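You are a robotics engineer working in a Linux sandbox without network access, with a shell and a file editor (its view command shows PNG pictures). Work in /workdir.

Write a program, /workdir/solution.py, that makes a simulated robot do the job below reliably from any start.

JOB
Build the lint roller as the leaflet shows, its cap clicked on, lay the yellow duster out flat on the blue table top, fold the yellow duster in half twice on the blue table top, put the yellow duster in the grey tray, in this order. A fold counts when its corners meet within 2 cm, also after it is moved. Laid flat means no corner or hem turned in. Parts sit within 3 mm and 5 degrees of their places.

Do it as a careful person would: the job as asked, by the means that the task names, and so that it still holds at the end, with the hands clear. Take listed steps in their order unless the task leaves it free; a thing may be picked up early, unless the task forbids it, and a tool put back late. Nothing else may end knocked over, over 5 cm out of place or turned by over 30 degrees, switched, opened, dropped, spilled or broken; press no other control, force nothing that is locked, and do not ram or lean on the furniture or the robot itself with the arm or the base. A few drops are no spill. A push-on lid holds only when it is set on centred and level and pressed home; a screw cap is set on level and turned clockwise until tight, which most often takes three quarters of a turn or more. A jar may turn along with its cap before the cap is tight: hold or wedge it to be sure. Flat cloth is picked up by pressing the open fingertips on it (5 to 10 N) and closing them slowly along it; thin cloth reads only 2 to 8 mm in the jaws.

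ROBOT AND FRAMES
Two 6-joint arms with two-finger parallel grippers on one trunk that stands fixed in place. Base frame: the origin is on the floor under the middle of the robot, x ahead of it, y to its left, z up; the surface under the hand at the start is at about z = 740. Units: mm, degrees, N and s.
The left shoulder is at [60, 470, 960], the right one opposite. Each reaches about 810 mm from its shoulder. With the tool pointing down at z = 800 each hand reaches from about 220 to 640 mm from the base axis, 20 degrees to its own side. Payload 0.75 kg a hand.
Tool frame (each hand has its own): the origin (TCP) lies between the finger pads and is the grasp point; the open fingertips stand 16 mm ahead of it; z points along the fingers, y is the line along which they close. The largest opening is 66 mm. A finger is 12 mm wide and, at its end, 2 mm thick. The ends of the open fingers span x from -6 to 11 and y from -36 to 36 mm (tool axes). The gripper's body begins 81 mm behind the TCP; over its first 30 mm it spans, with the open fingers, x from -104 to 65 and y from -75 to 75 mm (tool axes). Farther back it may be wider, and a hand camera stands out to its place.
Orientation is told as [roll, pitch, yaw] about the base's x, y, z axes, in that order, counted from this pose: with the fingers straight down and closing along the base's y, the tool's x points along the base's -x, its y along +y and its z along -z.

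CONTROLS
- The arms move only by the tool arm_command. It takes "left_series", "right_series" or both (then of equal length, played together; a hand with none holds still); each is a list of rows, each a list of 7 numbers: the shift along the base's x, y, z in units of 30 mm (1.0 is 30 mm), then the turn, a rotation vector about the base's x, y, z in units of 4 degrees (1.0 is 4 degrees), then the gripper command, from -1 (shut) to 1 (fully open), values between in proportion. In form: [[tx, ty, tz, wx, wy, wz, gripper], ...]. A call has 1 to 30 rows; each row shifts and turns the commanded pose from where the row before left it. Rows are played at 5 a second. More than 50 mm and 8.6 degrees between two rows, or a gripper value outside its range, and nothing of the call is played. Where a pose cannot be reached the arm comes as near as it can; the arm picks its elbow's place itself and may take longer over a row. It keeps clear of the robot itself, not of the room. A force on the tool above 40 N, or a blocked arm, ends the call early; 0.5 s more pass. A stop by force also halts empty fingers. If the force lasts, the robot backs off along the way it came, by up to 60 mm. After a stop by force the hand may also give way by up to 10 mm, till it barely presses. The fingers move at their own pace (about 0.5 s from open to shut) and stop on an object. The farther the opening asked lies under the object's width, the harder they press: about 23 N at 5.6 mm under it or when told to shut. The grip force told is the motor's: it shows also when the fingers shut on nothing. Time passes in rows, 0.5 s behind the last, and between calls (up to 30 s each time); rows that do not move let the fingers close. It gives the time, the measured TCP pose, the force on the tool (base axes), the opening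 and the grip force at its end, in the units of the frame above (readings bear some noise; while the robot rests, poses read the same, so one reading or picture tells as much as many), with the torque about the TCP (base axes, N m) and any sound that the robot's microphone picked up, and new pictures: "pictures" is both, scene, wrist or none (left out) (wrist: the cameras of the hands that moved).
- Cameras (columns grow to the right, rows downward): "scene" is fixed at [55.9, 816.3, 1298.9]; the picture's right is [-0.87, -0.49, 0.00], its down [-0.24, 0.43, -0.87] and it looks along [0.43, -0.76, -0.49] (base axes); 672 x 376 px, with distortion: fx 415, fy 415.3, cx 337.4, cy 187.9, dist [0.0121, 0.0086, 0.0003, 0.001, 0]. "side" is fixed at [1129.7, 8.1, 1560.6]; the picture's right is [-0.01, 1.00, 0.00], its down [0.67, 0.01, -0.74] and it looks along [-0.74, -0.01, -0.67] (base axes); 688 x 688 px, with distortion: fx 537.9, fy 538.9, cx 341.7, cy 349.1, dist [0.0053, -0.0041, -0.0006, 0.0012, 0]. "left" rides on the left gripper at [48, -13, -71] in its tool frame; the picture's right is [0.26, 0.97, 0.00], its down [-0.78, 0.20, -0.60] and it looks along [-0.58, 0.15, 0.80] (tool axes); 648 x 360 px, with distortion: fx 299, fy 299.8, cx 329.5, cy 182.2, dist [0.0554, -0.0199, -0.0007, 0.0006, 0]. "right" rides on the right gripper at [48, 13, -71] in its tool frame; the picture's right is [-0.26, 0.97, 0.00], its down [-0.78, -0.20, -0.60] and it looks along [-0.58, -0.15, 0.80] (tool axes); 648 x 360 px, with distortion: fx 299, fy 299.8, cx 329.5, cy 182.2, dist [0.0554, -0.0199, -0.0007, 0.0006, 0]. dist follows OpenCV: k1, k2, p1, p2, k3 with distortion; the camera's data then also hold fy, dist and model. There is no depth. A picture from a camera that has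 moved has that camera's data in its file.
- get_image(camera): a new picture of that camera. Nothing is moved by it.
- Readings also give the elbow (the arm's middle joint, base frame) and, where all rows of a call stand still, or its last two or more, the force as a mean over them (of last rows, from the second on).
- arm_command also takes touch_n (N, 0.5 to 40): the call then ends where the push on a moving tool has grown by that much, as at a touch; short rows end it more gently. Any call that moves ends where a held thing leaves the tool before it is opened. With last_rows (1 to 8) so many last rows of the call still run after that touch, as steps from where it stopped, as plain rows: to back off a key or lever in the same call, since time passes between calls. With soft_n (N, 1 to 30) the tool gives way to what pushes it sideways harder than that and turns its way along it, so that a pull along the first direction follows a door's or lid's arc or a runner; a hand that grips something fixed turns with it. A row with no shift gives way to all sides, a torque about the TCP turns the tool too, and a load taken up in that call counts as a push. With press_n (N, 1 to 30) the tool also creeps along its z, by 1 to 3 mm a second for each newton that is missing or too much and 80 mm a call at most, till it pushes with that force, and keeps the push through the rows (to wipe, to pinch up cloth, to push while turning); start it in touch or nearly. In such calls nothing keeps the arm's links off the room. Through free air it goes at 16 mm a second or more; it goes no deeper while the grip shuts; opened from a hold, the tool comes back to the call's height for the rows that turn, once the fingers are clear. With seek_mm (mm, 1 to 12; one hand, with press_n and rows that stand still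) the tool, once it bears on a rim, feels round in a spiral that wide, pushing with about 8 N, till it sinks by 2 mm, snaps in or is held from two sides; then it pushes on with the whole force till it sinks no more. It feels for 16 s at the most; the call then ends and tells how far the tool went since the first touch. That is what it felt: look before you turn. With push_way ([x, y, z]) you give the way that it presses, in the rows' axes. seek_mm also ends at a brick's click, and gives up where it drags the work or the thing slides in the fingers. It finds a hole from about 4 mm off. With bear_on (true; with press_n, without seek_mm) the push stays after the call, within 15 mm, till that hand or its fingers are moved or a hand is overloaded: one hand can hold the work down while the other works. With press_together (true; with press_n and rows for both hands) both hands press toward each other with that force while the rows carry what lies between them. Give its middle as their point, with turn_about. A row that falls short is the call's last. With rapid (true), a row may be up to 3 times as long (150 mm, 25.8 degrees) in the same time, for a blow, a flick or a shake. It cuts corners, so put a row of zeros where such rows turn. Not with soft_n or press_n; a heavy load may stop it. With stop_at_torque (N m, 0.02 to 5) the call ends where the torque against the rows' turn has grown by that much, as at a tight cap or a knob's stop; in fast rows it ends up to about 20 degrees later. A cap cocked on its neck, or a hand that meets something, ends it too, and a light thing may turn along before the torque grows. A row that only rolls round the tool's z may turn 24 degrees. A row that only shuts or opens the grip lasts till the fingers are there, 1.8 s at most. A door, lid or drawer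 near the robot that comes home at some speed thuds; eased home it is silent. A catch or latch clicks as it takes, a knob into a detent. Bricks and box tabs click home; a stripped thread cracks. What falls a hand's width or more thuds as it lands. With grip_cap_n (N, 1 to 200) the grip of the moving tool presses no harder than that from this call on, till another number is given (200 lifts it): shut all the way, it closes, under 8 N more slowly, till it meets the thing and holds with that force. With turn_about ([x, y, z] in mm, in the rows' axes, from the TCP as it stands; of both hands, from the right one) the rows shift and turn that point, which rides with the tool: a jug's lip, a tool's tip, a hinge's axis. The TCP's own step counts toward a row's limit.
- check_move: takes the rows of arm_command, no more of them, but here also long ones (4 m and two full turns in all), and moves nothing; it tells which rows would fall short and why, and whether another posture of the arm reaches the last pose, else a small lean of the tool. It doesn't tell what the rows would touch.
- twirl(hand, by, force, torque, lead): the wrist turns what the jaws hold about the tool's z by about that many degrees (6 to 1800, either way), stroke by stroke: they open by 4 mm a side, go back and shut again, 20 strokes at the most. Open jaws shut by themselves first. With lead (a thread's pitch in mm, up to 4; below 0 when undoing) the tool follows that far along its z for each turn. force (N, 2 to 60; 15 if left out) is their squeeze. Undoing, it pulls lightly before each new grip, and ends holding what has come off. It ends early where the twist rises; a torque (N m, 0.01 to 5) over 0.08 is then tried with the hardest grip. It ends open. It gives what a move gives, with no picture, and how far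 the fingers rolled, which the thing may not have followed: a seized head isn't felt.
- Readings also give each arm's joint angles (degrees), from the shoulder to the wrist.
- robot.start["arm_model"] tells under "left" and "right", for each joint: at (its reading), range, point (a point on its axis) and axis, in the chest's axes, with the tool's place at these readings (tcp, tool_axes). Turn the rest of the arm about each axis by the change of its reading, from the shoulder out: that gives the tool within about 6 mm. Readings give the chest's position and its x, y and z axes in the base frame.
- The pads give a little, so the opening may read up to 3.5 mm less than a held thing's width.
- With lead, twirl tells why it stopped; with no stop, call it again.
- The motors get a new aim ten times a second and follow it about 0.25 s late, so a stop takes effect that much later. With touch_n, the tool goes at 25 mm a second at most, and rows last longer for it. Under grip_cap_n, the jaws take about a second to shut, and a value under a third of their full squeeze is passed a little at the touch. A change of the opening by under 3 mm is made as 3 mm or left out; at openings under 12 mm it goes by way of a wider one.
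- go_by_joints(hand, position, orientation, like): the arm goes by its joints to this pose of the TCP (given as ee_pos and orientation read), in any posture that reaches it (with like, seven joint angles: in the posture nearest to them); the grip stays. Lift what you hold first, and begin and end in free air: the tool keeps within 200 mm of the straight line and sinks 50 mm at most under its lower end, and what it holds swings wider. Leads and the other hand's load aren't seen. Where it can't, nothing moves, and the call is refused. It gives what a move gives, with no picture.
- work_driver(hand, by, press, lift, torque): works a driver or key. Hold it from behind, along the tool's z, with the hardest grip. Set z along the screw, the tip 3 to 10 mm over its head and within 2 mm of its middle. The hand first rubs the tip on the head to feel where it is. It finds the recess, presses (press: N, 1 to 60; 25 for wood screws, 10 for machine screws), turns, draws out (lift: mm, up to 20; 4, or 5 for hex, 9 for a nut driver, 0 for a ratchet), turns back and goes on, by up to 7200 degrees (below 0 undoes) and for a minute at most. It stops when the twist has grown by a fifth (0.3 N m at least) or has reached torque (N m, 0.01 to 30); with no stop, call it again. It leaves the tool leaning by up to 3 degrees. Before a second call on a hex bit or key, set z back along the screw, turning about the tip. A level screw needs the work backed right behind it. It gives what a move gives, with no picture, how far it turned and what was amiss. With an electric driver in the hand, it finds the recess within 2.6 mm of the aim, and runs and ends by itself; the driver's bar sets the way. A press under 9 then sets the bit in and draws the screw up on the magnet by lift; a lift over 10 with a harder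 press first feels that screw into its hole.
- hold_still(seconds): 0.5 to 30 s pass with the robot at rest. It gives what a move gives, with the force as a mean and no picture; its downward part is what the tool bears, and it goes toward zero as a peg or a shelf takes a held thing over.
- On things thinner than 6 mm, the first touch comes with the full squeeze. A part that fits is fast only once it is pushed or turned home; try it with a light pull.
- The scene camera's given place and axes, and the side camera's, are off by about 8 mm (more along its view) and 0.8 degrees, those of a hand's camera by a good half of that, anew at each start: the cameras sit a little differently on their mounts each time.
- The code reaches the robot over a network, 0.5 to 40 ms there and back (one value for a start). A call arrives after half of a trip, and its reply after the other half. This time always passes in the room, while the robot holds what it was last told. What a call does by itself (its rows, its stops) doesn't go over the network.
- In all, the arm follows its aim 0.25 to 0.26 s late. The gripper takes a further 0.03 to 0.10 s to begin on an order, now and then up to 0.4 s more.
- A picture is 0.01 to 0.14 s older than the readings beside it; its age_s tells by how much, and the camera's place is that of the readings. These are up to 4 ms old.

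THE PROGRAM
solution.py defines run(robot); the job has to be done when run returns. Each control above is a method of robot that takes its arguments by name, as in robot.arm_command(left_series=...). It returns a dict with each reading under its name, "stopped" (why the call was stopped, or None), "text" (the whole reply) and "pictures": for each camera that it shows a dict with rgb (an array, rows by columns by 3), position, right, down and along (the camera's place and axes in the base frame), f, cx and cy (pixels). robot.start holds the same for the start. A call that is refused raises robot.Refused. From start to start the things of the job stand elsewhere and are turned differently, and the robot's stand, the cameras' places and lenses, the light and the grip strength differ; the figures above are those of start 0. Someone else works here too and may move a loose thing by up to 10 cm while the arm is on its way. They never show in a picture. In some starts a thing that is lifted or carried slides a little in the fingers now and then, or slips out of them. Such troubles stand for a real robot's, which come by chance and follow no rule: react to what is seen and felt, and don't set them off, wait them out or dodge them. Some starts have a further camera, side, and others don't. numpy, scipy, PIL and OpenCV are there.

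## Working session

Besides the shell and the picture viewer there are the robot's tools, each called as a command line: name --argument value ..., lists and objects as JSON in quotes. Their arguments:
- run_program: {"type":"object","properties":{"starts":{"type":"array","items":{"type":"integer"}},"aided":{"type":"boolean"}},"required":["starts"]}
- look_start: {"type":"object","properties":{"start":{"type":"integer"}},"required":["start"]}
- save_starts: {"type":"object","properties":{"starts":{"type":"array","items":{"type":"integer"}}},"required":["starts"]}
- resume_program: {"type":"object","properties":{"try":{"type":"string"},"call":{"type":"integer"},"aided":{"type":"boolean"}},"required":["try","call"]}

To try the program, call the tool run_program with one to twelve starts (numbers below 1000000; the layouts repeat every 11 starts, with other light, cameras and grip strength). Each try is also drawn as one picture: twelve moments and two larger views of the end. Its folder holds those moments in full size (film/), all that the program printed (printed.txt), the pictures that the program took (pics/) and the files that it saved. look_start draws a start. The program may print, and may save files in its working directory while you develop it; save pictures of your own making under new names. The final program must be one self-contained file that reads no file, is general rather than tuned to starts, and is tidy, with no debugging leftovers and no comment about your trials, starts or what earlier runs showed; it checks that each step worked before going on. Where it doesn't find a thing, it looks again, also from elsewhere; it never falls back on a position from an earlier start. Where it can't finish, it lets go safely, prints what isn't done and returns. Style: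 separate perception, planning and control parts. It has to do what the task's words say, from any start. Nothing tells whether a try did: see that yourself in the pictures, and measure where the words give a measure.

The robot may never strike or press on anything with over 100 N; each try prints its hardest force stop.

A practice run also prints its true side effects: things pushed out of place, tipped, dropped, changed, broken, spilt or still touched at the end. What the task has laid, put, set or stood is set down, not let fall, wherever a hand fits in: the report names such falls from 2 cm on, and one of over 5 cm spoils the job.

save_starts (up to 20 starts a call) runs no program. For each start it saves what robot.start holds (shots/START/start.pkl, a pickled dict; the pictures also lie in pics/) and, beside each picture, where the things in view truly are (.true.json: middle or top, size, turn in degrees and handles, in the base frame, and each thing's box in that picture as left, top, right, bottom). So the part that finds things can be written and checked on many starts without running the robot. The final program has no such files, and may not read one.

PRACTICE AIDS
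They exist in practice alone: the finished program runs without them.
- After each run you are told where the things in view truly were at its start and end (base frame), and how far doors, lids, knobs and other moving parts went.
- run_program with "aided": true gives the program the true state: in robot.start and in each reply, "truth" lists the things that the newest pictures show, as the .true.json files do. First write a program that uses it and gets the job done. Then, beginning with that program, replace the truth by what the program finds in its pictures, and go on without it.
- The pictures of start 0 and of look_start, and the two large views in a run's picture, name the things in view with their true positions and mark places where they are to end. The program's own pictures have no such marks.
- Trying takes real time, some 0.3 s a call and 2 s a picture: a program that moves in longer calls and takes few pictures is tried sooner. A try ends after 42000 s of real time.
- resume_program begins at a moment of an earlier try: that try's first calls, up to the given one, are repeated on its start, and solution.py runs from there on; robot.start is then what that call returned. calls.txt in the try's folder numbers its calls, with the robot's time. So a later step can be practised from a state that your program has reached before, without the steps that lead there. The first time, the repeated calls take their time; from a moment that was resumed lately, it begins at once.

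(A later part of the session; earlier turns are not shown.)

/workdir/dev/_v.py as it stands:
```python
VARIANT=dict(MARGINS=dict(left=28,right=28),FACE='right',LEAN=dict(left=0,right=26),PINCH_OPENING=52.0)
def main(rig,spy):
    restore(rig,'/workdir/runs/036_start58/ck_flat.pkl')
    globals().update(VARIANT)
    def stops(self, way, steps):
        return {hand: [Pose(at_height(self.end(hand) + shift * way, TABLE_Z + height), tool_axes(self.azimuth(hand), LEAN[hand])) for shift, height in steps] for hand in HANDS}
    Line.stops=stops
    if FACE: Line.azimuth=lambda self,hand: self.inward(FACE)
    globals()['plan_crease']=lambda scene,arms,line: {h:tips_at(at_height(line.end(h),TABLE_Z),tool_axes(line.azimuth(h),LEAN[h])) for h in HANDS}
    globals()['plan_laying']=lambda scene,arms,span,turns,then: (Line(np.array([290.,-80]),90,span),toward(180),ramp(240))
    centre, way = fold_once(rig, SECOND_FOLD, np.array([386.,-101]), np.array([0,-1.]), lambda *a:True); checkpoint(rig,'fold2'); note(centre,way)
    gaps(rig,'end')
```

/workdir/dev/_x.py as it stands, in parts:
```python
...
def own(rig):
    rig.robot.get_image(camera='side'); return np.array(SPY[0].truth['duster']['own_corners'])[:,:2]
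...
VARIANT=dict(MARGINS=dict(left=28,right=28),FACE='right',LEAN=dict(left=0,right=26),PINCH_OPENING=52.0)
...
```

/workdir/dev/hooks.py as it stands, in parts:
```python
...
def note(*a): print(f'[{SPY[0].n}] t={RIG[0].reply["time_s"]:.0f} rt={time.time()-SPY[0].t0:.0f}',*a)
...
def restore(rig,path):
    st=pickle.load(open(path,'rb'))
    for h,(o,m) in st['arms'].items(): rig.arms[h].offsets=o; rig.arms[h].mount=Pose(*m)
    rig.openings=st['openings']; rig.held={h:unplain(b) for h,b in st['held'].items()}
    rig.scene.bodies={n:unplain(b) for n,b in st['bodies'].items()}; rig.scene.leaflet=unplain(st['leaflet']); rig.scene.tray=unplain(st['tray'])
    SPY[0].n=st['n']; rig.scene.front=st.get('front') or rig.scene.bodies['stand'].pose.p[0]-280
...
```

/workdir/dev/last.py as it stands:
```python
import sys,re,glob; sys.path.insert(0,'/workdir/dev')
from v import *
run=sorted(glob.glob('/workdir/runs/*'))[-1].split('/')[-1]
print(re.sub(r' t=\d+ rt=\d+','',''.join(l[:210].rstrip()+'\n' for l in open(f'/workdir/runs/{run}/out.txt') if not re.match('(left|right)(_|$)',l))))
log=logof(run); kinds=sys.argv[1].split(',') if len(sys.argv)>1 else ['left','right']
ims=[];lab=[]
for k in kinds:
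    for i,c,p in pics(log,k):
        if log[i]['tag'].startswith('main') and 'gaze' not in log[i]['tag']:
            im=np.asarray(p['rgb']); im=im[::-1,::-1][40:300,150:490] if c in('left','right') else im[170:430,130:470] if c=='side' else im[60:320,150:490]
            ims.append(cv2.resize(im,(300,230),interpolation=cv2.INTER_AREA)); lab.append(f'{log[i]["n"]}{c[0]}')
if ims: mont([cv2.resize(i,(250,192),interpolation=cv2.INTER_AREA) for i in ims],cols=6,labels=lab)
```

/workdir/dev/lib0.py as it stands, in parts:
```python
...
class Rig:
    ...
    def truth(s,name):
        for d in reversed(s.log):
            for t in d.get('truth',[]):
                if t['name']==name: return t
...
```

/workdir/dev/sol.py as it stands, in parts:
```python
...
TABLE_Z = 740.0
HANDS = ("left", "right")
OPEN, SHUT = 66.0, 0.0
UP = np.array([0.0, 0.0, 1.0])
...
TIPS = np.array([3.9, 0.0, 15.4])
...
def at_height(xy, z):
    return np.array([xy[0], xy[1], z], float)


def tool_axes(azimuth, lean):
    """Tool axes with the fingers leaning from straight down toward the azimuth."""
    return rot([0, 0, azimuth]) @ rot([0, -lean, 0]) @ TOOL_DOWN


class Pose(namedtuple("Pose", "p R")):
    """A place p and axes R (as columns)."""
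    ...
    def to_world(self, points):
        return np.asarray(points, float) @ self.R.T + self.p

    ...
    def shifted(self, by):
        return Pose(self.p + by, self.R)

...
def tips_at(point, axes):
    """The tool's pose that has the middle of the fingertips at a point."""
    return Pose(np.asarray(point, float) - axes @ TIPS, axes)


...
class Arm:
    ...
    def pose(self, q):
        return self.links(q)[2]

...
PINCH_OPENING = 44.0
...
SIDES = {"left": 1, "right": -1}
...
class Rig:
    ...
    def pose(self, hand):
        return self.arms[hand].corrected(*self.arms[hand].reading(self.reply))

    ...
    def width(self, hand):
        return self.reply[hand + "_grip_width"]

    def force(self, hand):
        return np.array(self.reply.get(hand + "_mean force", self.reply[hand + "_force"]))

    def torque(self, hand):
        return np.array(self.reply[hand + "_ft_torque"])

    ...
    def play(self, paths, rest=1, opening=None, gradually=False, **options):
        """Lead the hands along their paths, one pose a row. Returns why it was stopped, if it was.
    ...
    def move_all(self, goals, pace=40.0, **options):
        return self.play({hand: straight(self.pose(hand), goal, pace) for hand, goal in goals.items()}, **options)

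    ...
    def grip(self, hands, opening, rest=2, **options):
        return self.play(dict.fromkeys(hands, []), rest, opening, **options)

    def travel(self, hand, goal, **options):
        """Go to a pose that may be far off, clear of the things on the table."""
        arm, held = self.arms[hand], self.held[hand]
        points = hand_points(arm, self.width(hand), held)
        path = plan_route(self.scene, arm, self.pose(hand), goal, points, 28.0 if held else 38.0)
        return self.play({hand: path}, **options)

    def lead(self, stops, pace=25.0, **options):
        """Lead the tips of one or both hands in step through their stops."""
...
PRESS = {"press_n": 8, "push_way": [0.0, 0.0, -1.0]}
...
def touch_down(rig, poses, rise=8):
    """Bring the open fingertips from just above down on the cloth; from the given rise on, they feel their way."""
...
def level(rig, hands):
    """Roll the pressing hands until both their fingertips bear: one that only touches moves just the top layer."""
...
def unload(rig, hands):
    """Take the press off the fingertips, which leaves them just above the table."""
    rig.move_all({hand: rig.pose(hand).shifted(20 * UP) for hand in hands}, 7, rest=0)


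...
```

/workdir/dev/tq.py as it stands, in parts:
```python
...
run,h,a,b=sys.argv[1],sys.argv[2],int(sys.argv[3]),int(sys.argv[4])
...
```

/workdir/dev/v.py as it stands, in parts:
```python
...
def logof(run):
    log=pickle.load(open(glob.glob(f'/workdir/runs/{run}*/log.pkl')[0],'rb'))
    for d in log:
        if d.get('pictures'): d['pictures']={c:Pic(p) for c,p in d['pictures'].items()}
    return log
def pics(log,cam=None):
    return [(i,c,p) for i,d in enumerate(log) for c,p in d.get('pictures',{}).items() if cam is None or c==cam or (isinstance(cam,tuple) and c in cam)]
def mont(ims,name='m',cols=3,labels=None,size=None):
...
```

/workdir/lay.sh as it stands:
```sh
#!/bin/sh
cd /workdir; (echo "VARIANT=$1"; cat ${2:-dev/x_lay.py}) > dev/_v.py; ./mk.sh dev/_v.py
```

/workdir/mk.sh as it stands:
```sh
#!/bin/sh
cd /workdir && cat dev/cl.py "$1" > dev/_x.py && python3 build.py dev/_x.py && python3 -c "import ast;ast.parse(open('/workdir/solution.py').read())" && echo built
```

resume_program --try "049_start58" --call 779 --aided true

```text
start 58: the program ran to its end; ended at 1279 s after 45 calls; force stops 0; side effects: none; picture: runs/051_start58/film.png
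truly, at the start (base frame, mm): roller drum middle [322.0, 168.0, 784.0], turned -48.0 degrees; bearing ring middle [306.0, 338.0, 746.0], turned -147.0 degrees; fresh lint roll middle [402.0, 222.0, 790.0], turned 15.0 degrees; roller cover middle [610.0, 371.0, 802.0], turned -35.0 degrees; roller end cap middle [212.0, 192.0, 749.0], turned 137.0 degrees; yellow duster middle [517.0, -117.0, 762.0], its own corners [[605.0, -31.0, 768.0], [506.0, -91.0, 741.0], [398.0, -151.0, 741.0], [585.0, -128.0, 768.0]], 20% lying open; blue table top top [560.0, -45.0, 740.0], turned -90.0 degrees; tray top [390.0, -390.0, 744.0], turned -90.0 degrees; lint roller handle middle [490.0, 225.0, 849.0], turned -90.0 degrees
truly, at the end (base frame, mm): roller cover middle [488.0, 224.0, 903.0], turned 15.0 degrees; yellow duster middle [373.0, -111.0, 751.0], its own corners [[402.0, 41.0, 741.0], [420.0, 17.0, 744.0], [513.0, -198.0, 743.0], [401.0, -140.0, 741.0]], 36% lying open; blue table top top [560.0, -45.0, 740.0], turned -90.0 degrees; tray top [390.0, -390.0, 744.0], turned -90.0 degrees; grey tray middle [390.0, -390.0, 755.0], turned -90.0 degrees; lint roller handle middle [489.0, 225.0, 849.0], turned -90.0 degrees
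```

```bash
cd /workdir && python3 dev/last.py left,right,side
```

```text
[710] RECT (350.0, 175.0) sides [354.5 176.  359.4 176.8] faults [10.9  8.1] [[210, -4, 743], [564, -4, 743], [573, -14, 743], [215, -10, 741]] open 0.51 top 760.0
[710] GAPS [  8.1  13.5 349.1 354.  358.  363.1]
[712] hover left -18.0 -1.0 0.105
[714] hover right -10.5 -2.0 0.048
[714] crease [389.  -86.1] 91 117 (array([290., -80.]), 90, -240) 0
[723]   open left -1.5 error 1.5 0.062 [ 3.2 -0.7  5.4] 51.8 [ 0.1 -0.2  0.2]
[724]   open right 2.0 error 2.0 0.108 [ 2.1 -0.8  6.3] 51.2 [-0.  -0.2 -0.1]
[730] level {'left': '-1.2:62 -0.5:31 0.0:-3 0.0:-4 0.0:-1', 'right': '-0.9:68 -0.2:26 0.1:-16 -0.2:38 0.0:20'}
[731]   level left 0.0 54.8 54.8 [390.2 -31.8 743.4]
[732]   level right 0.5 55.2 55.1 [ 394.9 -140.   744. ]
[735]   shut [2.6, 8.9] [array([388.4, -28.6, 744. ]), array([ 385.5, -149.8,  745.7])]
[739] lifted [[370, 19, 790], [392, -9, 788], [470, -143, 744], [312, -146, 742]] open 0.13 top 949.0
[739] checkpoint lifted2
[741] turned [[518, 35, 802], [543, 20, 806], [557, -125, 745], [456, -155, 742]] open 0.13 top 961.0
[743] folded [[401, 41, 741], [417, 15, 744], [519, -194, 743], [403, -141, 741]] open 0.33 top 784.0
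[747] checkpoint fold2
[747] [355.5 -80. ] [-1.  0.]
[748] end [[402, 41, 741], [420, 17, 744], [513, -198, 743], [401, -140, 741]] open 0.36 top 772.0
[748] GAPS [ 30. 126. 158. 181. 234. 264.] rel [[-32, 111, -1], [-14, 87, 2], [79, -128, 1], [-33, -70, -1]]
```

View /workdir/view/m.png

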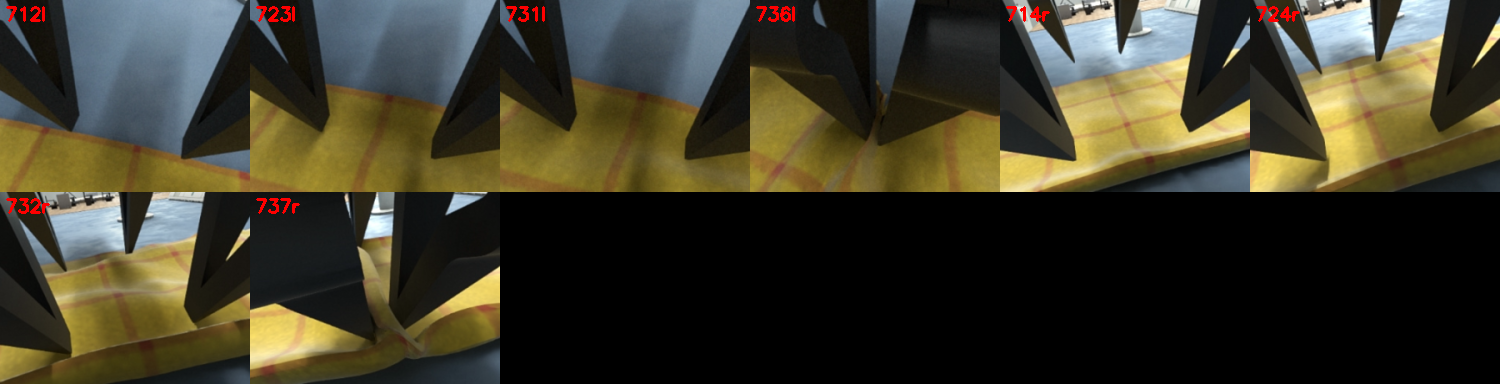

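```bash
cd /workdir && cat dev/tq.py; cat dev/hooks.py | head -37; python3 - <<'E'
import sys; sys.path.insert(0,'dev')
from v import *
for run,a,b in (('051_start58',720,737),('050_start58',718,733)):
    log=logof(run)
    for e in log:
        if a<=e['n']<=b:
            r=e['reply'] if 'reply' in e else e
            print(run,e['n'],[k for k in e.keys()][:0],e['tag'][-30:],*[f"{h[0]} z={r[h+'_ee_pos'][2]:.1f} F={np.round(r[h+'_force'])} T={np.round(r[h+'_ft_torque'],2)} w={r[h+'_grip_width']}" for h in ('left','right')],r.get('stopped'))
E
```

```text
import sys; sys.path.insert(0,'/workdir/dev')
from v import *
import sol
np.set_printoptions(precision=2)
run,h,a,b=sys.argv[1],sys.argv[2],int(sys.argv[3]),int(sys.argv[4])
for d in logof(run):
    if a<=d['n']<=b and d['call']=='arm_command' and h+'_series' in d['kw']:
        arm=sol.Arm(h); arm.offsets=d['arms'][h][0]; P=arm.corrected(*arm.reading(d))
        print(d['n'],d['tag'].split('/')[-3:-1],'z %.1f'%P.to_world(sol.TIPS)[2],'roll %.1f'%np.degrees(np.arcsin(P.R[2,1])),'F',np.array(d[h+'_force'])@P.R,'M',np.array(d[h+'_ft_torque'])@P.R,'w',d[h+'_grip_width'],[k for k in d if 'mean' in k])


# ---------------- development hooks (never in the final file) ----------------
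import sys, pickle, time, traceback, os
np.set_printoptions(suppress=True, linewidth=200, precision=1)
NAMES={'lint roller handle':'stand','bearing ring':'ring','roller drum':'drum','fresh lint roll':'roll','roller end cap':'cap','roller cover':'cover','yellow duster':'duster','grey tray':'tray','leaflet':'leaflet'}
class Spy:
    def __init__(s, robot):
        s.r=robot; s.start=robot.start; s.Refused=robot.Refused; s.log=[]; s.truth={}; s.n=0; s.t0=time.time(); s.keep('start',{},robot.start)
    def keep(s,name,kw,r):
        d={k:v for k,v in r.items() if k!='text'}; d['call']=name; d['n']=s.n; d['kw']=kw
        f=sys._getframe(2); tags=[]
        while f and f.f_code.co_name!='run': tags.append(f.f_code.co_name); f=f.f_back
        d['tag']='/'.join(tags[::-1])
        if RIG[0] is not None: d['arms']={h:(a.offsets.copy(),tuple(a.mount)) for h,a in RIG[0].arms.items()}
        if d.get('pictures'): d['pictures']={c:{**p,'rgb':cv2.imencode('.jpg',np.asarray(p['rgb']),[1,95,cv2.IMWRITE_JPEG_SAMPLING_FACTOR,cv2.IMWRITE_JPEG_SAMPLING_FACTOR_444])[1]} for c,p in d['pictures'].items()}
        s.log.append(d)
        for t in r.get('truth',[]):
            if t['name'] in NAMES: s.truth[NAMES[t['name']]]=t
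        if r.get('stopped') or r.get('heard'): print(f'  [{s.n}] {d["tag"]} stop:',r.get('stopped'),'| sound:',r.get('heard'))
    def __getattr__(s,name):
        def call(**kw):
            r=getattr(s.r,name)(**kw); s.n+=1; s.keep(name,kw,r); return r
        return call
RIG=[None]; SPY=[None]
def note(*a): print(f'[{SPY[0].n}] t={RIG[0].reply["time_s"]:.0f} rt={time.time()-SPY[0].t0:.0f}',*a)
def plain(x):
    if isinstance(x,Body): return ('B',x.name,tuple(x.pose))
    if isinstance(x,Pose): return ('P',tuple(x))
    return x
def unplain(x):
    if isinstance(x,tuple) and isinstance(x[0],str): return Body(x[1],Pose(*x[2])) if x[0]=='B' else Pose(*x[1])
    return x
def checkpoint(rig,name):
    st=dict(n=SPY[0].n,arms={h:(a.offsets,tuple(a.mount)) for h,a in rig.arms.items()},openings=dict(rig.openings),held={h:plain(b) for h,b in rig.held.items()},
            bodies={n:plain(b) for n,b in rig.scene.bodies.items()},leaflet=plain(rig.scene.leaflet),tray=plain(rig.scene.tray),front=rig.scene.front)
    pickle.dump(st,open(f'ck_{name}.pkl','wb')); note('checkpoint',name)
051_start58 720 [] down/settle/move/move_all/play l z=763.8 F=[ 6. -7. -4.] T=[-0.1 -0.1  0. ] w=52.1 r z=766.5 F=[-4. -3.  3.] T=[-0.1  0.1  0. ] w=51.5 None
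051_start58 721 [] down/settle/move/move_all/play l z=763.9 F=[ 5. -7. -4.] T=[-0.1 -0.1  0. ] w=52.1 r z=764.7 F=[ 4.  4. -3.] T=[ 0.   0.  -0.1] w=51.5 None
051_start58 722 [] ch_middle/touch_down/grip/play l z=759.5 F=[ 4. -5. 10.] T=[ 0.1 -0.2  0.2] w=51.5 r z=761.8 F=[-4. -2. 10.] T=[ 0.  -0.2 -0.1] w=51.2 None
051_start58 723 [] ld_once/pinch_middle/look/play l z=759.5 F=[ 1. -2.  9.] T=[ 0.1 -0.2  0.2] w=51.8 r z=761.8 F=[-3. -2.  9.] T=[ 0.  -0.2 -0.1] w=51.2 None
051_start58 724 [] ld_once/pinch_middle/look/play l z=759.5 F=[ 2. -2.  9.] T=[ 0.  -0.2  0.2] w=51.8 r z=761.8 F=[-5. -3. 11.] T=[-0.  -0.2 -0.1] w=51.2 None
051_start58 725 [] in/fold_once/pinch_middle/play l z=758.2 F=[ 6. -8. 10.] T=[ 0.1  0.5 -0.1] w=54.5 r z=760.2 F=[4. 2. 9.] T=[-0.   0.4  0. ] w=55.1 None
051_start58 726 [] e/pinch_middle/level/grip/play l z=758.3 F=[-4.  9. 17.] T=[ 0.2  0.6 -0.1] w=54.8 r z=760.4 F=[-1. -4. 19.] T=[-0.1  0.7  0.1] w=55.1 None
051_start58 727 [] d_once/pinch_middle/level/play l z=757.9 F=[-5.  7. 16.] T=[-0.1  0.3  0. ] w=54.8 r z=759.6 F=[-4. -4. 16.] T=[-0.   0.3 -0. ] w=55.4 None
051_start58 728 [] d_once/pinch_middle/level/play l z=757.7 F=[-7.  8. 14.] T=[-0.  -0.   0.1] w=54.8 r z=759.6 F=[-5. -4. 15.] T=[ 0.  -0.2 -0.1] w=55.1 None
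051_start58 729 [] d_once/pinch_middle/level/play l z=757.7 F=[-6.  8. 16.] T=[-0.  -0.   0.1] w=54.8 r z=759.8 F=[ 3.  0. 14.] T=[-0.   0.4  0.1] w=55.1 None
051_start58 730 [] d_once/pinch_middle/level/play l z=757.6 F=[-5.  8. 16.] T=[ 0. -0.  0.] w=54.8 r z=759.7 F=[-3. -3. 18.] T=[0.  0.2 0. ] w=55.1 None
051_start58 731 [] ld_once/pinch_middle/look/play l z=757.6 F=[-5.  7. 15.] T=[ 0. -0.  0.] w=54.8 r z=759.7 F=[-4. -4. 17.] T=[0.  0.1 0. ] w=55.1 None
051_start58 732 [] ld_once/pinch_middle/look/play l z=757.6 F=[-5.  7. 16.] T=[ 0.  -0.1  0.1] w=54.8 r z=759.7 F=[-3. -2. 15.] T=[0.1 0.  0. ] w=55.1 None
051_start58 733 [] _once/pinch_middle/gather/play l z=757.7 F=[ 2. -4. 16.] T=[0.1 0.1 0. ] w=2.6 r z=759.7 F=[-2. -0. 16.] T=[0.  0.1 0.1] w=9.6 None
051_start58 734 [] /pinch_middle/gather/grip/play l z=757.7 F=[ 2. -3. 16.] T=[0.1 0.1 0. ] w=2.6 r z=759.7 F=[-1. -2. 16.] T=[0.  0.1 0.1] w=9.6 None
051_start58 735 [] ch_middle/unload/move_all/play l z=758.3 F=[  9. -14.  -0.] T=[-0.2 -0.1  0. ] w=2.6 r z=761.4 F=[ 5.  5. -5.] T=[ 0.1 -0.1 -0. ] w=8.9 None
051_start58 736 [] ld_once/pinch_middle/look/play l z=758.3 F=[  8. -13.  -1.] T=[-0.1 -0.1  0. ] w=2.6 r z=761.5 F=[ 5.  5. -6.] T=[ 0.1 -0.1 -0. ] w=8.9 None
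051_start58 737 [] ld_once/pinch_middle/look/play l z=758.4 F=[  8. -13.  -0.] T=[-0.1 -0.1  0. ] w=2.6 r z=761.6 F=[ 6.  6. -5.] T=[ 0.1 -0.1 -0. ] w=8.9 None
050_start58 718 [] down/settle/move/move_all/play l z=762.7 F=[-3.  4.  4.] T=[ 0.   0.1 -0. ] w=43.9 r z=762.9 F=[1. 1. 3.] T=[-0.   0.1  0. ] w=43.6 None
050_start58 719 [] down/settle/move/move_all/play l z=762.7 F=[-3.  5.  4.] T=[ 0.1  0.1 -0. ] w=43.9 r z=763.5 F=[-5. -2.  2.] T=[-0.  -0.1 -0. ] w=43.6 None
050_start58 720 [] ch_middle/touch_down/grip/play l z=761.4 F=[-3.  5. 11.] T=[ 0.1  0.3 -0. ] w=43.9 r z=760.1 F=[-4. -4. 11.] T=[ 0.1 -0.   0. ] w=43.2 None
050_start58 721 [] ld_once/pinch_middle/look/play l z=761.4 F=[-4.  4. 10.] T=[ 0.   0.3 -0.1] w=43.9 r z=760.1 F=[-4. -4. 10.] T=[ 0.1 -0.  -0. ] w=43.2 None
050_start58 722 [] ld_once/pinch_middle/look/play l z=761.4 F=[-3.  5. 11.] T=[ 0.   0.3 -0. ] w=43.9 r z=760.1 F=[-5. -2. 10.] T=[ 0.1 -0.  -0. ] w=43.2 None
050_start58 723 [] in/fold_once/pinch_middle/play l z=759.0 F=[-5.  5.  8.] T=[-0.1  0.   0. ] w=47.9 r z=758.3 F=[5. 2. 6.] T=[0.1 0.3 0. ] w=37.0 None
050_start58 724 [] e/pinch_middle/level/grip/play l z=758.4 F=[-5.  5. 15.] T=[ 0.1  0.4 -0.1] w=48.2 r z=757.9 F=[-3. -4. 19.] T=[0.  0.5 0.1] w=37.3 None
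050_start58 725 [] d_once/pinch_middle/level/play l z=758.4 F=[-5.  5. 15.] T=[-0.1  0.1  0. ] w=48.2 r z=757.9 F=[-6. -3. 17.] T=[-0.   0.2 -0.1] w=37.3 None
050_start58 726 [] d_once/pinch_middle/level/play l z=758.4 F=[-5.  5. 15.] T=[ 0.  -0.1  0. ] w=47.9 r z=757.9 F=[-5. -1. 14.] T=[ 0.   0.  -0.1] w=37.3 None
050_start58 727 [] ld_once/pinch_middle/look/play l z=758.4 F=[-6.  5. 15.] T=[ 0.  -0.1  0. ] w=47.9 r z=757.9 F=[-6. -2. 15.] T=[ 0.1  0.  -0.1] w=37.3 None
050_start58 728 [] ld_once/pinch_middle/look/play l z=758.4 F=[-6.  4. 16.] T=[ 0.  -0.1  0. ] w=47.9 r z=757.9 F=[-5. -2. 16.] T=[-0.1  0.1 -0.1] w=37.3 None
050_start58 729 [] _once/pinch_middle/gather/play l z=758.4 F=[ 1.  1. 15.] T=[ 0.   0.1 -0.1] w=3.3 r z=757.8 F=[-3. -1. 15.] T=[ 0.  -0.  -0.1] w=4.6 None
050_start58 730 [] /pinch_middle/gather/grip/play l z=758.4 F=[ 1.  1. 16.] T=[ 0.   0.1 -0.1] w=3.3 r z=757.8 F=[-4. -1. 14.] T=[ 0.   0.  -0.1] w=4.6 None
050_start58 731 [] ch_middle/unload/move_all/play l z=759.0 F=[ 7. -8. -1.] T=[-0.1 -0.1  0. ] w=3.3 r z=761.8 F=[ 5.  5. -6.] T=[ 0.1 -0.1 -0.1] w=2.0 None
050_start58 732 [] ld_once/pinch_middle/look/play l z=759.0 F=[ 6. -8. -1.] T=[-0.1 -0.1  0.1] w=3.3 r z=761.9 F=[ 5.  6. -6.] T=[ 0.1 -0.1 -0.1] w=2.0 None
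050_start58 733 [] ld_once/pinch_middle/look/play l z=759.0 F=[ 5. -8. -1.] T=[-0.1 -0.1  0. ] w=3.3 r z=761.9 F=[ 5.  6. -5.] T=[ 0.  -0.1 -0.1] w=2.0 None
```

```bash
cd /workdir && cat > dev/x_p1.py <<'E'
def main(rig,spy):
    restore(rig,'/workdir/runs/036_start58/ck_flat.pkl'); SPY[0].n=737
    c0=own(rig); note(c0)
    for k,(spots,trials) in enumerate(VARIANT):
        poses={h:tips_at(at_height(p,TABLE_Z),tool_axes(0,0)) for h,p in zip(HANDS,spots)}
        globals()['PINCH_OPENING']=trials[0][1]
        for h in HANDS: rig.travel(h,poses[h].shifted(40*UP),opening=PINCH_OPENING)
        touch_down(rig,poses); level(rig,HANDS)
        for press,opening,rows in trials:
            P={**PRESS,'press_n':press}
            rig.grip(HANDS,opening,5,**P); a=[rig.torque(h)[0] for h in HANDS]
            rig.grip(HANDS,SHUT,rows,gradually=True,**P); rig.grip(HANDS,SHUT,1,**P)
            w=[rig.width(h) for h in HANDS]; F=[rig.force(h)[2] for h in HANDS]
            c=own(rig); note('spot',spots,'press',press,'open',opening,'rows',rows,'W',w,'F',F,'tq',a,'moved',(c-c0)[:,1].round())
            rig.play({h:[] for h in HANDS},1,pictures='wrist',**P)
            rig.grip(HANDS,opening,8,gradually=True,**P); c=own(rig); note('    reopened',(c-c0).round().tolist()); c0=c
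        unload(rig,HANDS); rig.move_all({h:rig.pose(h).shifted(30*UP) for h in HANDS},15)
E
./lay.sh "[([(442,55),(442,-160)],[(8,44,12),(14,44,12),(24,44,12)]),([(425,40),(425,-145)],[(24,36,12),(8,36,12)])]" dev/x_p1.py
```

```text
built
```

resume_program --try "040_start58" --call 737 --aided true

```text
start 58: the program ran to its end; ended at 1237 s after 67 calls; force stops 1, the hardest at 40 N; side effects: none; picture: runs/052_start58/film.png
truly, at the start (base frame, mm): roller drum middle [322.0, 168.0, 784.0], turned -48.0 degrees; bearing ring middle [306.0, 338.0, 746.0], turned -147.0 degrees; fresh lint roll middle [402.0, 222.0, 790.0], turned 15.0 degrees; roller cover middle [610.0, 371.0, 802.0], turned -35.0 degrees; roller end cap middle [212.0, 192.0, 749.0], turned 137.0 degrees; yellow duster middle [517.0, -117.0, 762.0], its own corners [[605.0, -31.0, 768.0], [506.0, -91.0, 741.0], [398.0, -151.0, 741.0], [585.0, -128.0, 768.0]], 20% lying open; blue table top top [560.0, -45.0, 740.0], turned -90.0 degrees; tray top [390.0, -390.0, 744.0], turned -90.0 degrees; lint roller handle middle [490.0, 225.0, 849.0], turned -90.0 degrees
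truly, at the end (base frame, mm): roller cover middle [488.0, 224.0, 903.0], turned 15.0 degrees; yellow duster middle [405.0, -44.0, 744.0], its own corners [[496.0, 110.0, 751.0], [496.0, -203.0, 744.0], [494.0, -202.0, 742.0], [489.0, 113.0, 742.0]], 47% lying open; blue table top top [560.0, -45.0, 740.0], turned -90.0 degrees; tray top [390.0, -390.0, 744.0], turned -90.0 degrees; lint roller handle middle [489.0, 225.0, 849.0], turned -90.0 degrees; grey tray middle [390.0, -390.0, 755.0], turned -90.0 degrees; leaflet middle [764.0, 308.0, 873.0], turned -91.0 degrees
```

```bash
cd /workdir && python3 dev/last.py left,right
```

```text
[738] [[ 477.  125.]
 [ 471. -226.]
 [ 467. -230.]
 [ 466.  127.]]
[752] level {'left': '-1.9:47 -1.2:32 -0.4:8', 'right': '0.4:-35 -0.0:9 0.1:-7'}
[756] spot [(442, 55), (442, -160)] press 8 open 44 rows 12 W [2.6, 4.6] F [np.float64(10.3), np.float64(10.0)] tq [np.float64(-0.03), np.float64(0.05)] moved [-28.  31.  31. -28.]
[759]     reopened [[0.0, -3.0], [5.0, 8.0], [6.0, 9.0], [3.0, -2.0]]
[763] spot [(442, 55), (442, -160)] press 14 open 44 rows 12 W [3.0, 5.6] F [np.float64(14.3), np.float64(14.7)] tq [np.float64(0.37), np.float64(-0.41)] moved [-27.  21.  20. -28.]
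[766]     reopened [[3.0, -3.0], [4.0, 1.0], [4.0, 1.0], [2.0, -3.0]]
  [768] main/grip/play stop: stopped in row 11 (left hand): the force on the tool passed its limit at 40 N (the readings are from after the stop); the commanded pose is now the measured one | sound: None
[770] spot [(442, 55), (442, -160)] press 24 open 44 rows 12 W [3.3, 4.6] F [np.float64(27.7), np.float64(27.2)] tq [np.float64(0.67), np.float64(-0.73)] moved [-38.  30.  29. -40.]
[773]     reopened [[26.0, -31.0], [23.0, 23.0], [23.0, 23.0], [32.0, -35.0]]
[788] level {'left': '-0.9:41 -0.6:19 0.1:-13 -0.1:28 -0.2:3', 'right': '0.2:-34 -0.3:0 -0.1:-4 -0.1:-3 -0.1:-10'}
[792] spot [(425, 40), (425, -145)] press 24 open 36 rows 12 W [2.3, 3.0] F [np.float64(26.0), np.float64(27.2)] tq [np.float64(0.51), np.float64(-0.38)] moved [ 4.  8. 13.  6.]
[795]     reopened [[-1.0, 5.0], [6.0, 10.0], [8.0, 15.0], [-3.0, 8.0]]
[799] spot [(425, 40), (425, -145)] press 8 open 36 rows 12 W [2.0, 3.3] F [np.float64(9.3), np.float64(10.5)] tq [np.float64(0.08), np.float64(-0.1)] moved [ 5. -4. -5.  2.]
[802]     reopened [[-10.0, 16.0], [-9.0, -15.0], [-10.0, -16.0], [-11.0, 17.0]]
```

View /workdir/view/m.png

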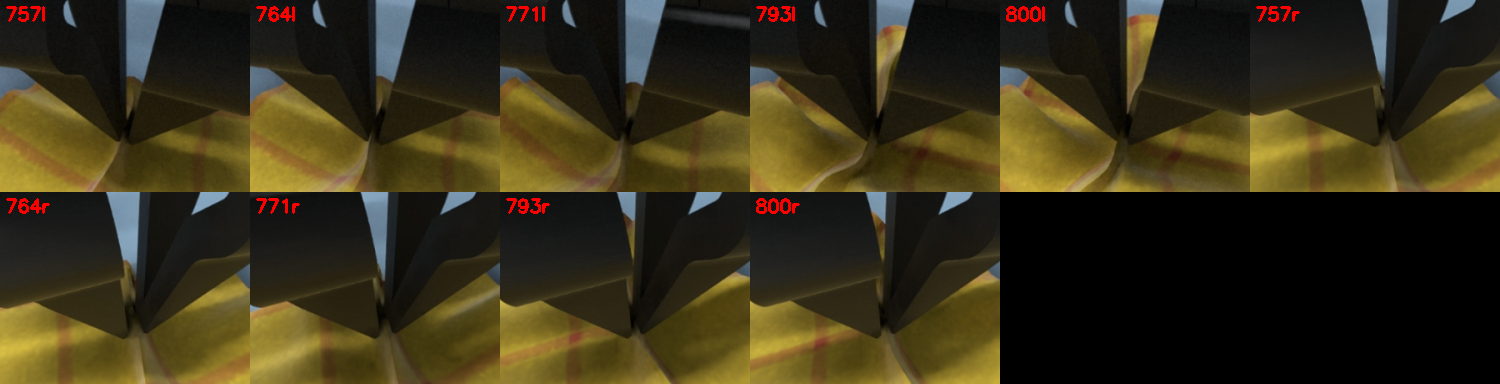

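```bash
cd /workdir && cat > dev/tc.py <<'E'
import sys; sys.path.insert(0,'/workdir/dev')
from v import *
run,a,b=sys.argv[1],int(sys.argv[2]),int(sys.argv[3])
for d in logof(run):
    if a<=d['n']<=b:
        t=[t for t in d.get('truth',[]) if t['name']=='yellow duster']
        if t and d.get('pictures'): print(d['n'],d['tag'].split('/')[-3:-1],[[int(x) for x in c] for c in t[0]['own_corners']],t[0]['top_z'],d['left_grip_width'],d['right_grip_width'])
E
for r in "051_start58 712 741" "050_start58 712 737" "049_start58 788 816"; do echo $r; python3 dev/tc.py $r; done; ls runs/051_start58/pics | tail -12
```

```text
051_start58 712 741
712 ['hover_over', 'look'] [[210, -4, 743], [564, -4, 743], [573, -14, 743], [215, -10, 741]] 760.0 52.1 65.3
714 ['hover_over', 'look'] [[210, -4, 743], [564, -4, 743], [573, -14, 743], [215, -10, 741]] 760.0 52.1 51.5
723 ['pinch_middle', 'look'] [[212, -2, 743], [564, -3, 742], [574, -13, 743], [216, -9, 741]] 759.0 51.8 51.2
724 ['pinch_middle', 'look'] [[212, -3, 743], [564, -3, 742], [574, -13, 743], [216, -9, 741]] 759.0 51.8 51.2
731 ['pinch_middle', 'look'] [[215, -4, 743], [565, 0, 742], [575, -10, 743], [219, -10, 741]] 758.0 54.8 55.1
732 ['pinch_middle', 'look'] [[215, -4, 743], [565, 0, 742], [575, -10, 743], [219, -10, 741]] 758.0 54.8 55.1
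736 ['pinch_middle', 'look'] [[248, 20, 743], [538, 1, 743], [546, -8, 742], [245, 8, 741]] 762.0 2.6 8.9
737 ['pinch_middle', 'look'] [[248, 20, 743], [538, 0, 743], [546, -8, 742], [245, 8, 741]] 762.0 2.6 8.9
050_start58 712 737
712 ['hover_over', 'look'] [[210, -4, 743], [564, -4, 743], [573, -14, 743], [215, -10, 741]] 760.0 43.9 65.3
714 ['hover_over', 'look'] [[210, -4, 743], [564, -4, 743], [573, -14, 743], [215, -10, 741]] 760.0 43.9 43.6
721 ['pinch_middle', 'look'] [[213, -4, 743], [564, -3, 742], [573, -13, 743], [217, -10, 741]] 758.0 43.9 43.2
722 ['pinch_middle', 'look'] [[213, -4, 743], [564, -3, 742], [573, -13, 743], [217, -10, 741]] 758.0 43.9 43.2
727 ['pinch_middle', 'look'] [[216, -5, 743], [565, -2, 742], [574, -12, 743], [220, -12, 741]] 757.0 47.9 37.3
728 ['pinch_middle', 'look'] [[216, -5, 743], [565, -2, 742], [574, -12, 743], [220, -12, 741]] 757.0 47.9 37.3
732 ['pinch_middle', 'look'] [[248, 11, 742], [537, 6, 743], [558, -7, 744], [242, -3, 741]] 761.0 3.3 2.0
733 ['pinch_middle', 'look'] [[248, 11, 742], [537, 6, 743], [558, -7, 744], [242, -3, 741]] 761.0 3.3 2.0
049_start58 788 816
788 ['hover_over', 'look'] [[210, -4, 743], [564, -4, 743], [573, -14, 743], [215, -10, 741]] 760.0 43.9 65.3
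790 ['hover_over', 'look'] [[210, -4, 743], [564, -4, 743], [573, -14, 743], [215, -10, 741]] 760.0 43.9 43.6
799 ['pinch_middle', 'look'] [[217, 0, 743], [564, -4, 742], [574, -14, 743], [221, -7, 741]] 759.0 43.9 43.6
800 ['pinch_middle', 'look'] [[217, 0, 743], [564, -4, 742], [574, -14, 743], [221, -7, 741]] 759.0 43.9 43.6
809 ['pinch_middle', 'look'] [[218, 1, 743], [565, -3, 742], [574, -13, 743], [223, -6, 741]] 759.0 43.9 43.2
874_left.json
874_left.png
875_right.json
875_right.png
877_scene.json
877_scene.png
879_scene.json
879_scene.png
881_scene.json
881_scene.png
886_scene.json
886_scene.pngTraceback (most recent call last):
  File "/workdir/dev/tc.py", line 7, in <module>
    if t and d.get('pictures'): print(d['n'],d['tag'].split('/')[-3:-1],[[int(x) for x in c] for c in t[0]['own_corners']],t[0]['top_z'],d['left_grip_width'],d['right_grip_width'])
                                                                                                                                         ~^^^^^^^^^^^^^^^^^^^
KeyError: 'left_grip_width'
Traceback (most recent call last):
  File "/workdir/dev/tc.py", line 7, in <module>
    if t and d.get('pictures'): print(d['n'],d['tag'].split('/')[-3:-1],[[int(x) for x in c] for c in t[0]['own_corners']],t[0]['top_z'],d['left_grip_width'],d['right_grip_width'])
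                                                                                                                                         ~^^^^^^^^^^^^^^^^^^^
KeyError: 'left_grip_width'
Traceback (most recent call last):
  File "/workdir/dev/tc.py", line 7, in <module>
    if t and d.get('pictures'): print(d['n'],d['tag'].split('/')[-3:-1],[[int(x) for x in c] for c in t[0]['own_corners']],t[0]['top_z'],d['left_grip_width'],d['right_grip_width'])
                                                                                                                                         ~^^^^^^^^^^^^^^^^^^^
KeyError: 'left_grip_width'
```

```bash
cd /workdir && cat dev/v.py; python3 - <<'E'
import sys; sys.path.insert(0,'dev')
from v import *
ims=[];lab=[]
for run,ns in (('050_start58',(732,733)),('051_start58',(736,737))):
    log=logof(run)
    for k in ('left','right'):
        for i,c,p in pics(log,k):
            if log[i]['n'] in ns:
                im=np.asarray(p['rgb'])[::-1,::-1][110:330,150:490]; im=(255*(im/255.)**0.6).astype(np.uint8)
                ims.append(cv2.resize(im,None,fx=2.2,fy=2.2,interpolation=cv2.INTER_CUBIC)); lab.append(f'{run[:3]} {log[i]["n"]}{c[0]}')
mont(ims,cols=2,labels=lab)
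E
```

```text
import pickle,cv2,numpy as np,glob,sys
class Pic(dict):
    def __getitem__(s,k):
        v=dict.__getitem__(s,k)
        return cv2.imdecode(v,1) if k=='rgb' and np.ndim(v)<3 else v
def logof(run):
    log=pickle.load(open(glob.glob(f'/workdir/runs/{run}*/log.pkl')[0],'rb'))
    for d in log:
        if d.get('pictures'): d['pictures']={c:Pic(p) for c,p in d['pictures'].items()}
    return log
def pics(log,cam=None):
    return [(i,c,p) for i,d in enumerate(log) for c,p in d.get('pictures',{}).items() if cam is None or c==cam or (isinstance(cam,tuple) and c in cam)]
def mont(ims,name='m',cols=3,labels=None,size=None):
    ims=[np.ascontiguousarray(i).copy() for i in ims]
    if size is None: size=(ims[0].shape[1],ims[0].shape[0])
    ims=[cv2.resize(i,size,interpolation=cv2.INTER_AREA if i.shape[1]>size[0] else cv2.INTER_CUBIC) for i in ims]
    ims=[np.dstack([i]*3) if i.ndim==2 else i for i in ims]
    if labels is not None:
        for i,l in zip(ims,labels): cv2.putText(i,str(l),(5,20),0,0.6,(255,0,0),2)
    while len(ims)%cols: ims.append(np.zeros_like(ims[0]))
    m=np.vstack([np.hstack(ims[i:i+cols]) for i in range(0,len(ims),cols)])
    cv2.imwrite(f'/workdir/view/{name}.png',m[...,::-1])
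def view_of(d,h):
    import sol
    a=sol.Arm(h); a.offsets=d['arms'][h][0]; a.mount=sol.Pose(*d['arms'][h][1])
    return sol.View(a,d['pictures'][h],d)
def draw(v,bodies,scale=3,crop=None,others=(),flats=False):
    import sol
    im=cv2.resize(v.rgb,None,fx=scale,fy=scale,interpolation=cv2.INTER_CUBIC)
    im=(255*(im/255.)**0.7).astype(np.uint8)
    for b,c in zip(bodies,[(255,0,0),(0,255,0),(0,0,255),(255,255,0),(255,0,255)]):
        p,_=sol.outline(v,b,others,flats)
        for u in v.project(b.pose.to_world(p)): cv2.circle(im,tuple(int(x) for x in (u+.5)*scale),1,c,-1)
    im=im[::-1,::-1]
    if crop: im=im[crop[1]*scale:crop[3]*scale,crop[0]*scale:crop[2]*scale]
    return im
def ck(path):
    import sol
    st=pickle.load(open('/workdir/runs/'+path,'rb'))
    f=lambda x:(sol.Body(x[1],sol.Pose(*x[2])) if x[0]=='B' else sol.Pose(*x[1])) if isinstance(x,tuple) else x
    st['held']={h:f(b) for h,b in st['held'].items()}; st['bodies']={h:f(b) for h,b in st['bodies'].items()}; st['leaflet']=f(st['leaflet']); st['tray']=f(st['tray'])
    return st
np.set_printoptions(suppress=True,linewidth=200,precision=1)
def scatter(x,y,c,xr,yr,size=(760,170),step=None):
    im=np.full((size[1],size[0],3),255,np.uint8)
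    f=lambda a,b:(int((a-xr[0])/(xr[1]-xr[0])*size[0]),int((yr[1]-b)/(yr[1]-yr[0])*size[1]))
    if step:
        for g in np.arange(np.ceil(yr[0]/step)*step,yr[1],step): cv2.line(im,f(xr[0],g),f(xr[1],g),(215,215,215)); cv2.putText(im,f'{g:.1f}',f(xr[0],g),0,.35,(0,0,0))
    for a,b,k in zip(x,y,c): cv2.circle(im,f(a,b),2,{'r':(255,0,0),'b':(0,0,255),'k':(0,0,0),'g':(0,160,0)}[k],-1)
    im[0]=0; im[:,0]=0
    return im
def film(runs,cams=('side',),after=32,cols=4,size=(380,320),crop=(130,250,510,570),sel=None):
    ims=[];lab=[]
    for r in runs:
        log=logof(r); P=[(log[i]['n'],c,p) for i,c,p in pics(log,cams) if log[i]['n']>after]
        if sel is not None: P=[P[k] for k in sel if -len(P)<=k<len(P)]
        for n,c,p in P:
            im=np.asarray(p['rgb'])
            if c=='side': im=im[crop[1]:crop[3],crop[0]:crop[2]]
            elif c!='scene': im=im[::-1,::-1]
            ims.append(cv2.resize(im,size,interpolation=cv2.INTER_AREA)); lab.append(f'{r.split("start")[-1]}:{n}{c[0]}')
        while len(runs)>1 and len(ims)%cols: ims.append(np.zeros_like(ims[0])); lab.append('')
    mont(ims,cols=cols,labels=lab)
def sils(run,cols=5,size=(300,300),sel=None):
    fs=sorted(glob.glob(f'/workdir/runs/{run}/sil_*.png'),key=lambda f:int(f.split('sil_')[1].split('_')[0]))
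    if sel is not None: fs=[f for f in fs if sel(int(f.split('sil_')[1].split('_')[0]),f)]
    return [cv2.resize(cv2.imread(f)[...,::-1],size,interpolation=cv2.INTER_AREA) for f in fs],[run.split('start')[-1]+':'+f.split('sil_')[1][:-4] for f in fs]
def side(run,ns=None,size=(300,300),after=33):
    log=logof(run); P=[(log[i]['n'],p) for i,c,p in pics(log,'side') if (log[i]['n'] in ns if ns else log[i]['n']>after)]
    return [cv2.resize(np.asarray(p['rgb'])[80:560,100:580],size,interpolation=cv2.INTER_AREA) for n,p in P],[f'{run.split("start")[-1]}:{n}' for n,p in P]
def cat(*parts,cols=5,name='m'): mont(sum((p[0] for p in parts),[]),name,cols,sum((p[1] for p in parts),[]))
def wrist(run,ns=None,size=(300,230),tag=None,crop=(150,40,490,300)):
    log=logof(run); P=[(log[i]['n'],c,p) for i,c,p in pics(log,('left','right')) if (log[i]['n'] in ns if ns else tag in log[i]['tag'])]
    return [cv2.resize(np.asarray(p['rgb'])[::-1,::-1][crop[1]:crop[3],crop[0]:crop[2]],size,interpolation=cv2.INTER_AREA) for n,c,p in P],[f'{run.split("start")[-1]}:{n}{c[0]}' for n,c,p in P]
import re
def sil_at(run,pat,size=(300,300),kind='over'):
    ns=[(int(re.match(r'\[(\d+)',l).group(1)),l) for l in open(f'/workdir/runs/{run}/out.txt') if re.search(pat,l) and l[0]=='[']
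    fs={int(f.split('sil_')[1].split('_')[0]):f for f in glob.glob(f'/workdir/runs/{run}/sil_*.png')}
    ims=[];lab=[]
    for n,l in ns:
        k=max(x for x in fs if x<=n); ims.append(cv2.resize(cv2.imread(fs[k])[...,::-1],size,interpolation=cv2.INTER_AREA)); lab.append(f'{run.split("start")[-1]}:{n} '+' '.join(l.split()[-2:])[:9]*('hem' in pat))
    return ims,lab
```

View /workdir/view/m.png

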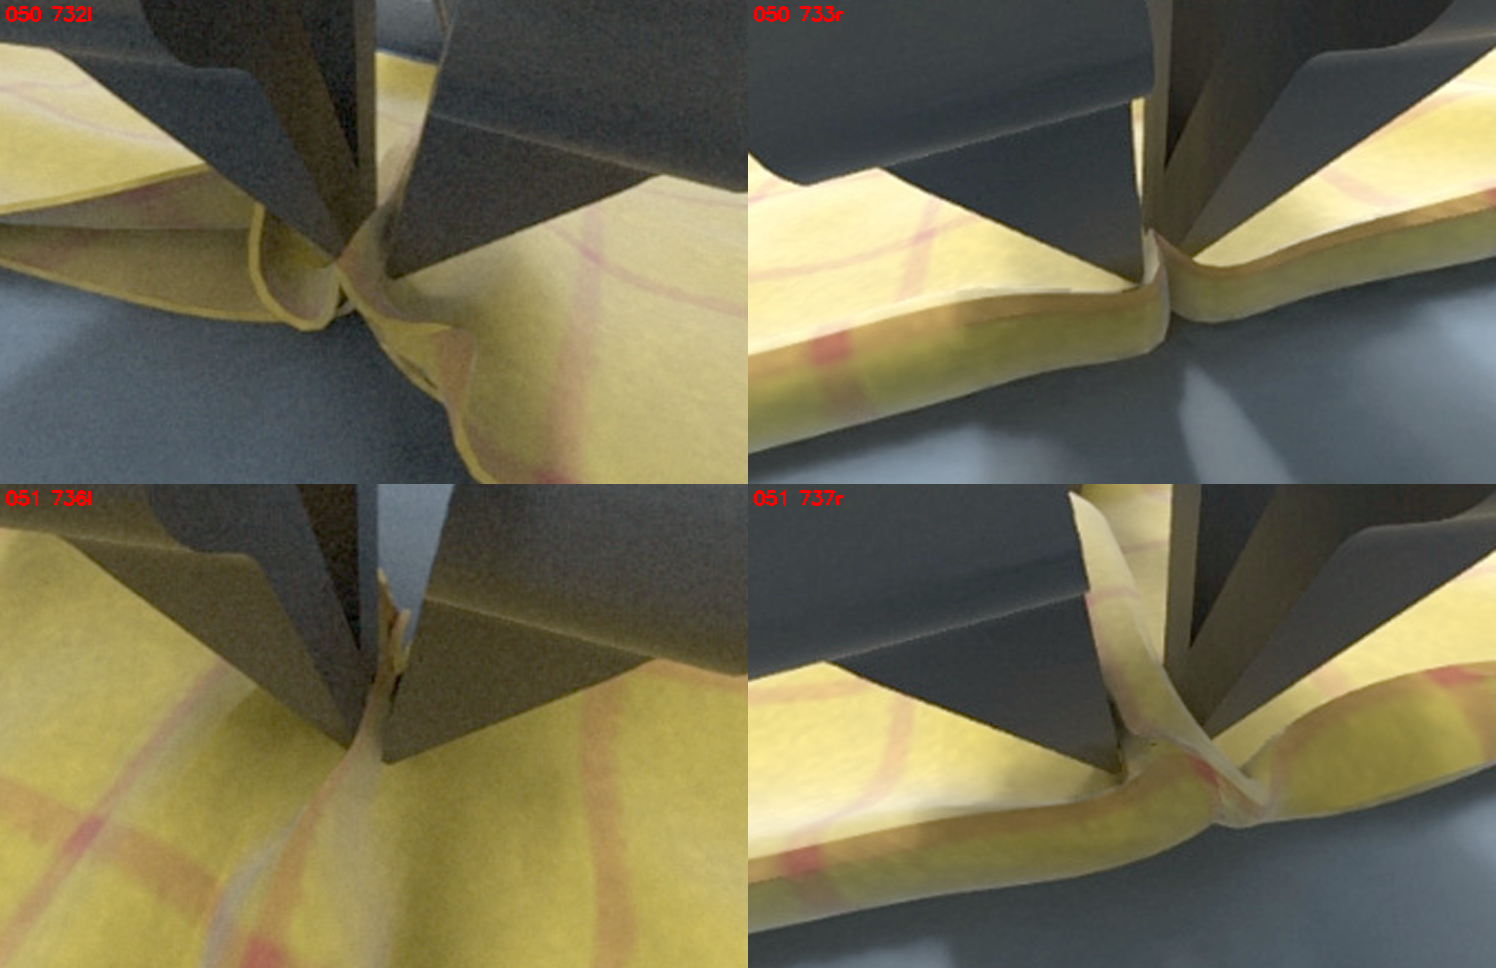

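```bash
cd /workdir && cat > dev/x_p2.py <<'E'
def main(rig,spy):
    restore(rig,'/workdir/runs/036_start58/ck_flat.pkl'); SPY[0].n=737
    for k,(inset,press,opening,rows,shift) in enumerate(VARIANT):
        c0=own(rig)
        hem={'left':c0[[0,3]],'right':c0[[1,2]]}
        poses={h:tips_at([hem[h][:,0].min()-inset[0],hem[h][:,1].mean()-SIDES[h]*inset[1],TABLE_Z],tool_axes(0,0)) for h in HANDS}
        globals()['PINCH_OPENING']=opening; P={**PRESS,'press_n':press}; globals()['FIRM_PRESS']=P
        rig.lead({h:[Pose(poses[h].to_world(TIPS)+40*UP,poses[h].R)] for h in HANDS},35,opening=opening) if k else [rig.travel(h,poses[h].shifted(40*UP),opening=opening) for h in HANDS]
        touch_down(rig,poses); level(rig,HANDS); down={h:rig.pose(h) for h in HANDS}; c0=own(rig)
        rig.play({h:[down[h].shifted([0,-SIDES[h]*shift*s,0]) for s in np.linspace(0,1,rows+1)[1:]] for h in HANDS},0,SHUT,gradually=True,**P); rig.grip(HANDS,SHUT)
        w=[rig.width(h) for h in HANDS]; c1=own(rig)
        rig.move_all({h:rig.pose(h).shifted(75*UP) for h in HANDS},10); rig.robot.get_image(camera='side'); c2=np.array(SPY[0].truth['duster']['own_corners'])
        rel=lambda c:np.r_[c[3]-c[0],c[2]-c[1]]
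        note('TRY',inset,press,opening,rows,shift,'W',w,[rig.width(h) for h in HANDS],'gather lag',rel(c1)-rel(c0),'lift lag',rel(c2[:,:2])-rel(c0),'z',c2[:,2]-740)
        rig.move_all({h:down[h].shifted(4*UP) for h in HANDS},10); rig.grip(HANDS,SHUT,6,**PRESS)
        rig.move_all({h:rig.pose(h).shifted([0,SIDES[h]*14,0]) for h in HANDS},2,rest=0,opening=opening+6,gradually=True,**PRESS)
        rig.move_all({h:rig.pose(h).shifted(50*UP) for h in HANDS},10); note('  after',own(rig).tolist())
E
./lay.sh "[((22,45),14,44,12,0),((22,52),14,44,12,0),((35,45),14,54,16,0),((22,40),8,36,12,0)]" dev/x_p2.py
```

```text
built
```

resume_program --try "040_start58" --call 737 --aided true

```text
start 58: the program ran to its end; ended at 1259 s after 98 calls; force stops 0; side effects: lr cover is still touched; picture: runs/053_start58/film.png
truly, at the start (base frame, mm): roller drum middle [322.0, 168.0, 784.0], turned -48.0 degrees; bearing ring middle [306.0, 338.0, 746.0], turned -147.0 degrees; fresh lint roll middle [402.0, 222.0, 790.0], turned 15.0 degrees; roller cover middle [610.0, 371.0, 802.0], turned -35.0 degrees; roller end cap middle [212.0, 192.0, 749.0], turned 137.0 degrees; yellow duster middle [517.0, -117.0, 762.0], its own corners [[605.0, -31.0, 768.0], [506.0, -91.0, 741.0], [398.0, -151.0, 741.0], [585.0, -128.0, 768.0]], 20% lying open; blue table top top [560.0, -45.0, 740.0], turned -90.0 degrees; tray top [390.0, -390.0, 744.0], turned -90.0 degrees; lint roller handle middle [490.0, 225.0, 849.0], turned -90.0 degrees
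truly, at the end (base frame, mm): fresh lint roll middle [496.0, 227.0, 891.0], turned -90.0 degrees; roller cover middle [499.0, 229.0, 930.0], turned -60.0 degrees; yellow duster middle [434.0, 4.0, 743.0], its own corners [[517.0, 168.0, 741.0], [522.0, -181.0, 743.0], [538.0, -152.0, 742.0], [476.0, 192.0, 746.0]], 49% lying open; blue table top top [560.0, -45.0, 740.0], turned -90.0 degrees; tray top [390.0, -390.0, 744.0], turned -90.0 degrees; lint roller handle middle [493.0, 226.0, 850.0], turned -92.0 degrees; grey tray middle [390.0, -390.0, 755.0], turned -90.0 degrees; leaflet middle [764.0, 308.0, 873.0], turned -91.0 degrees
```

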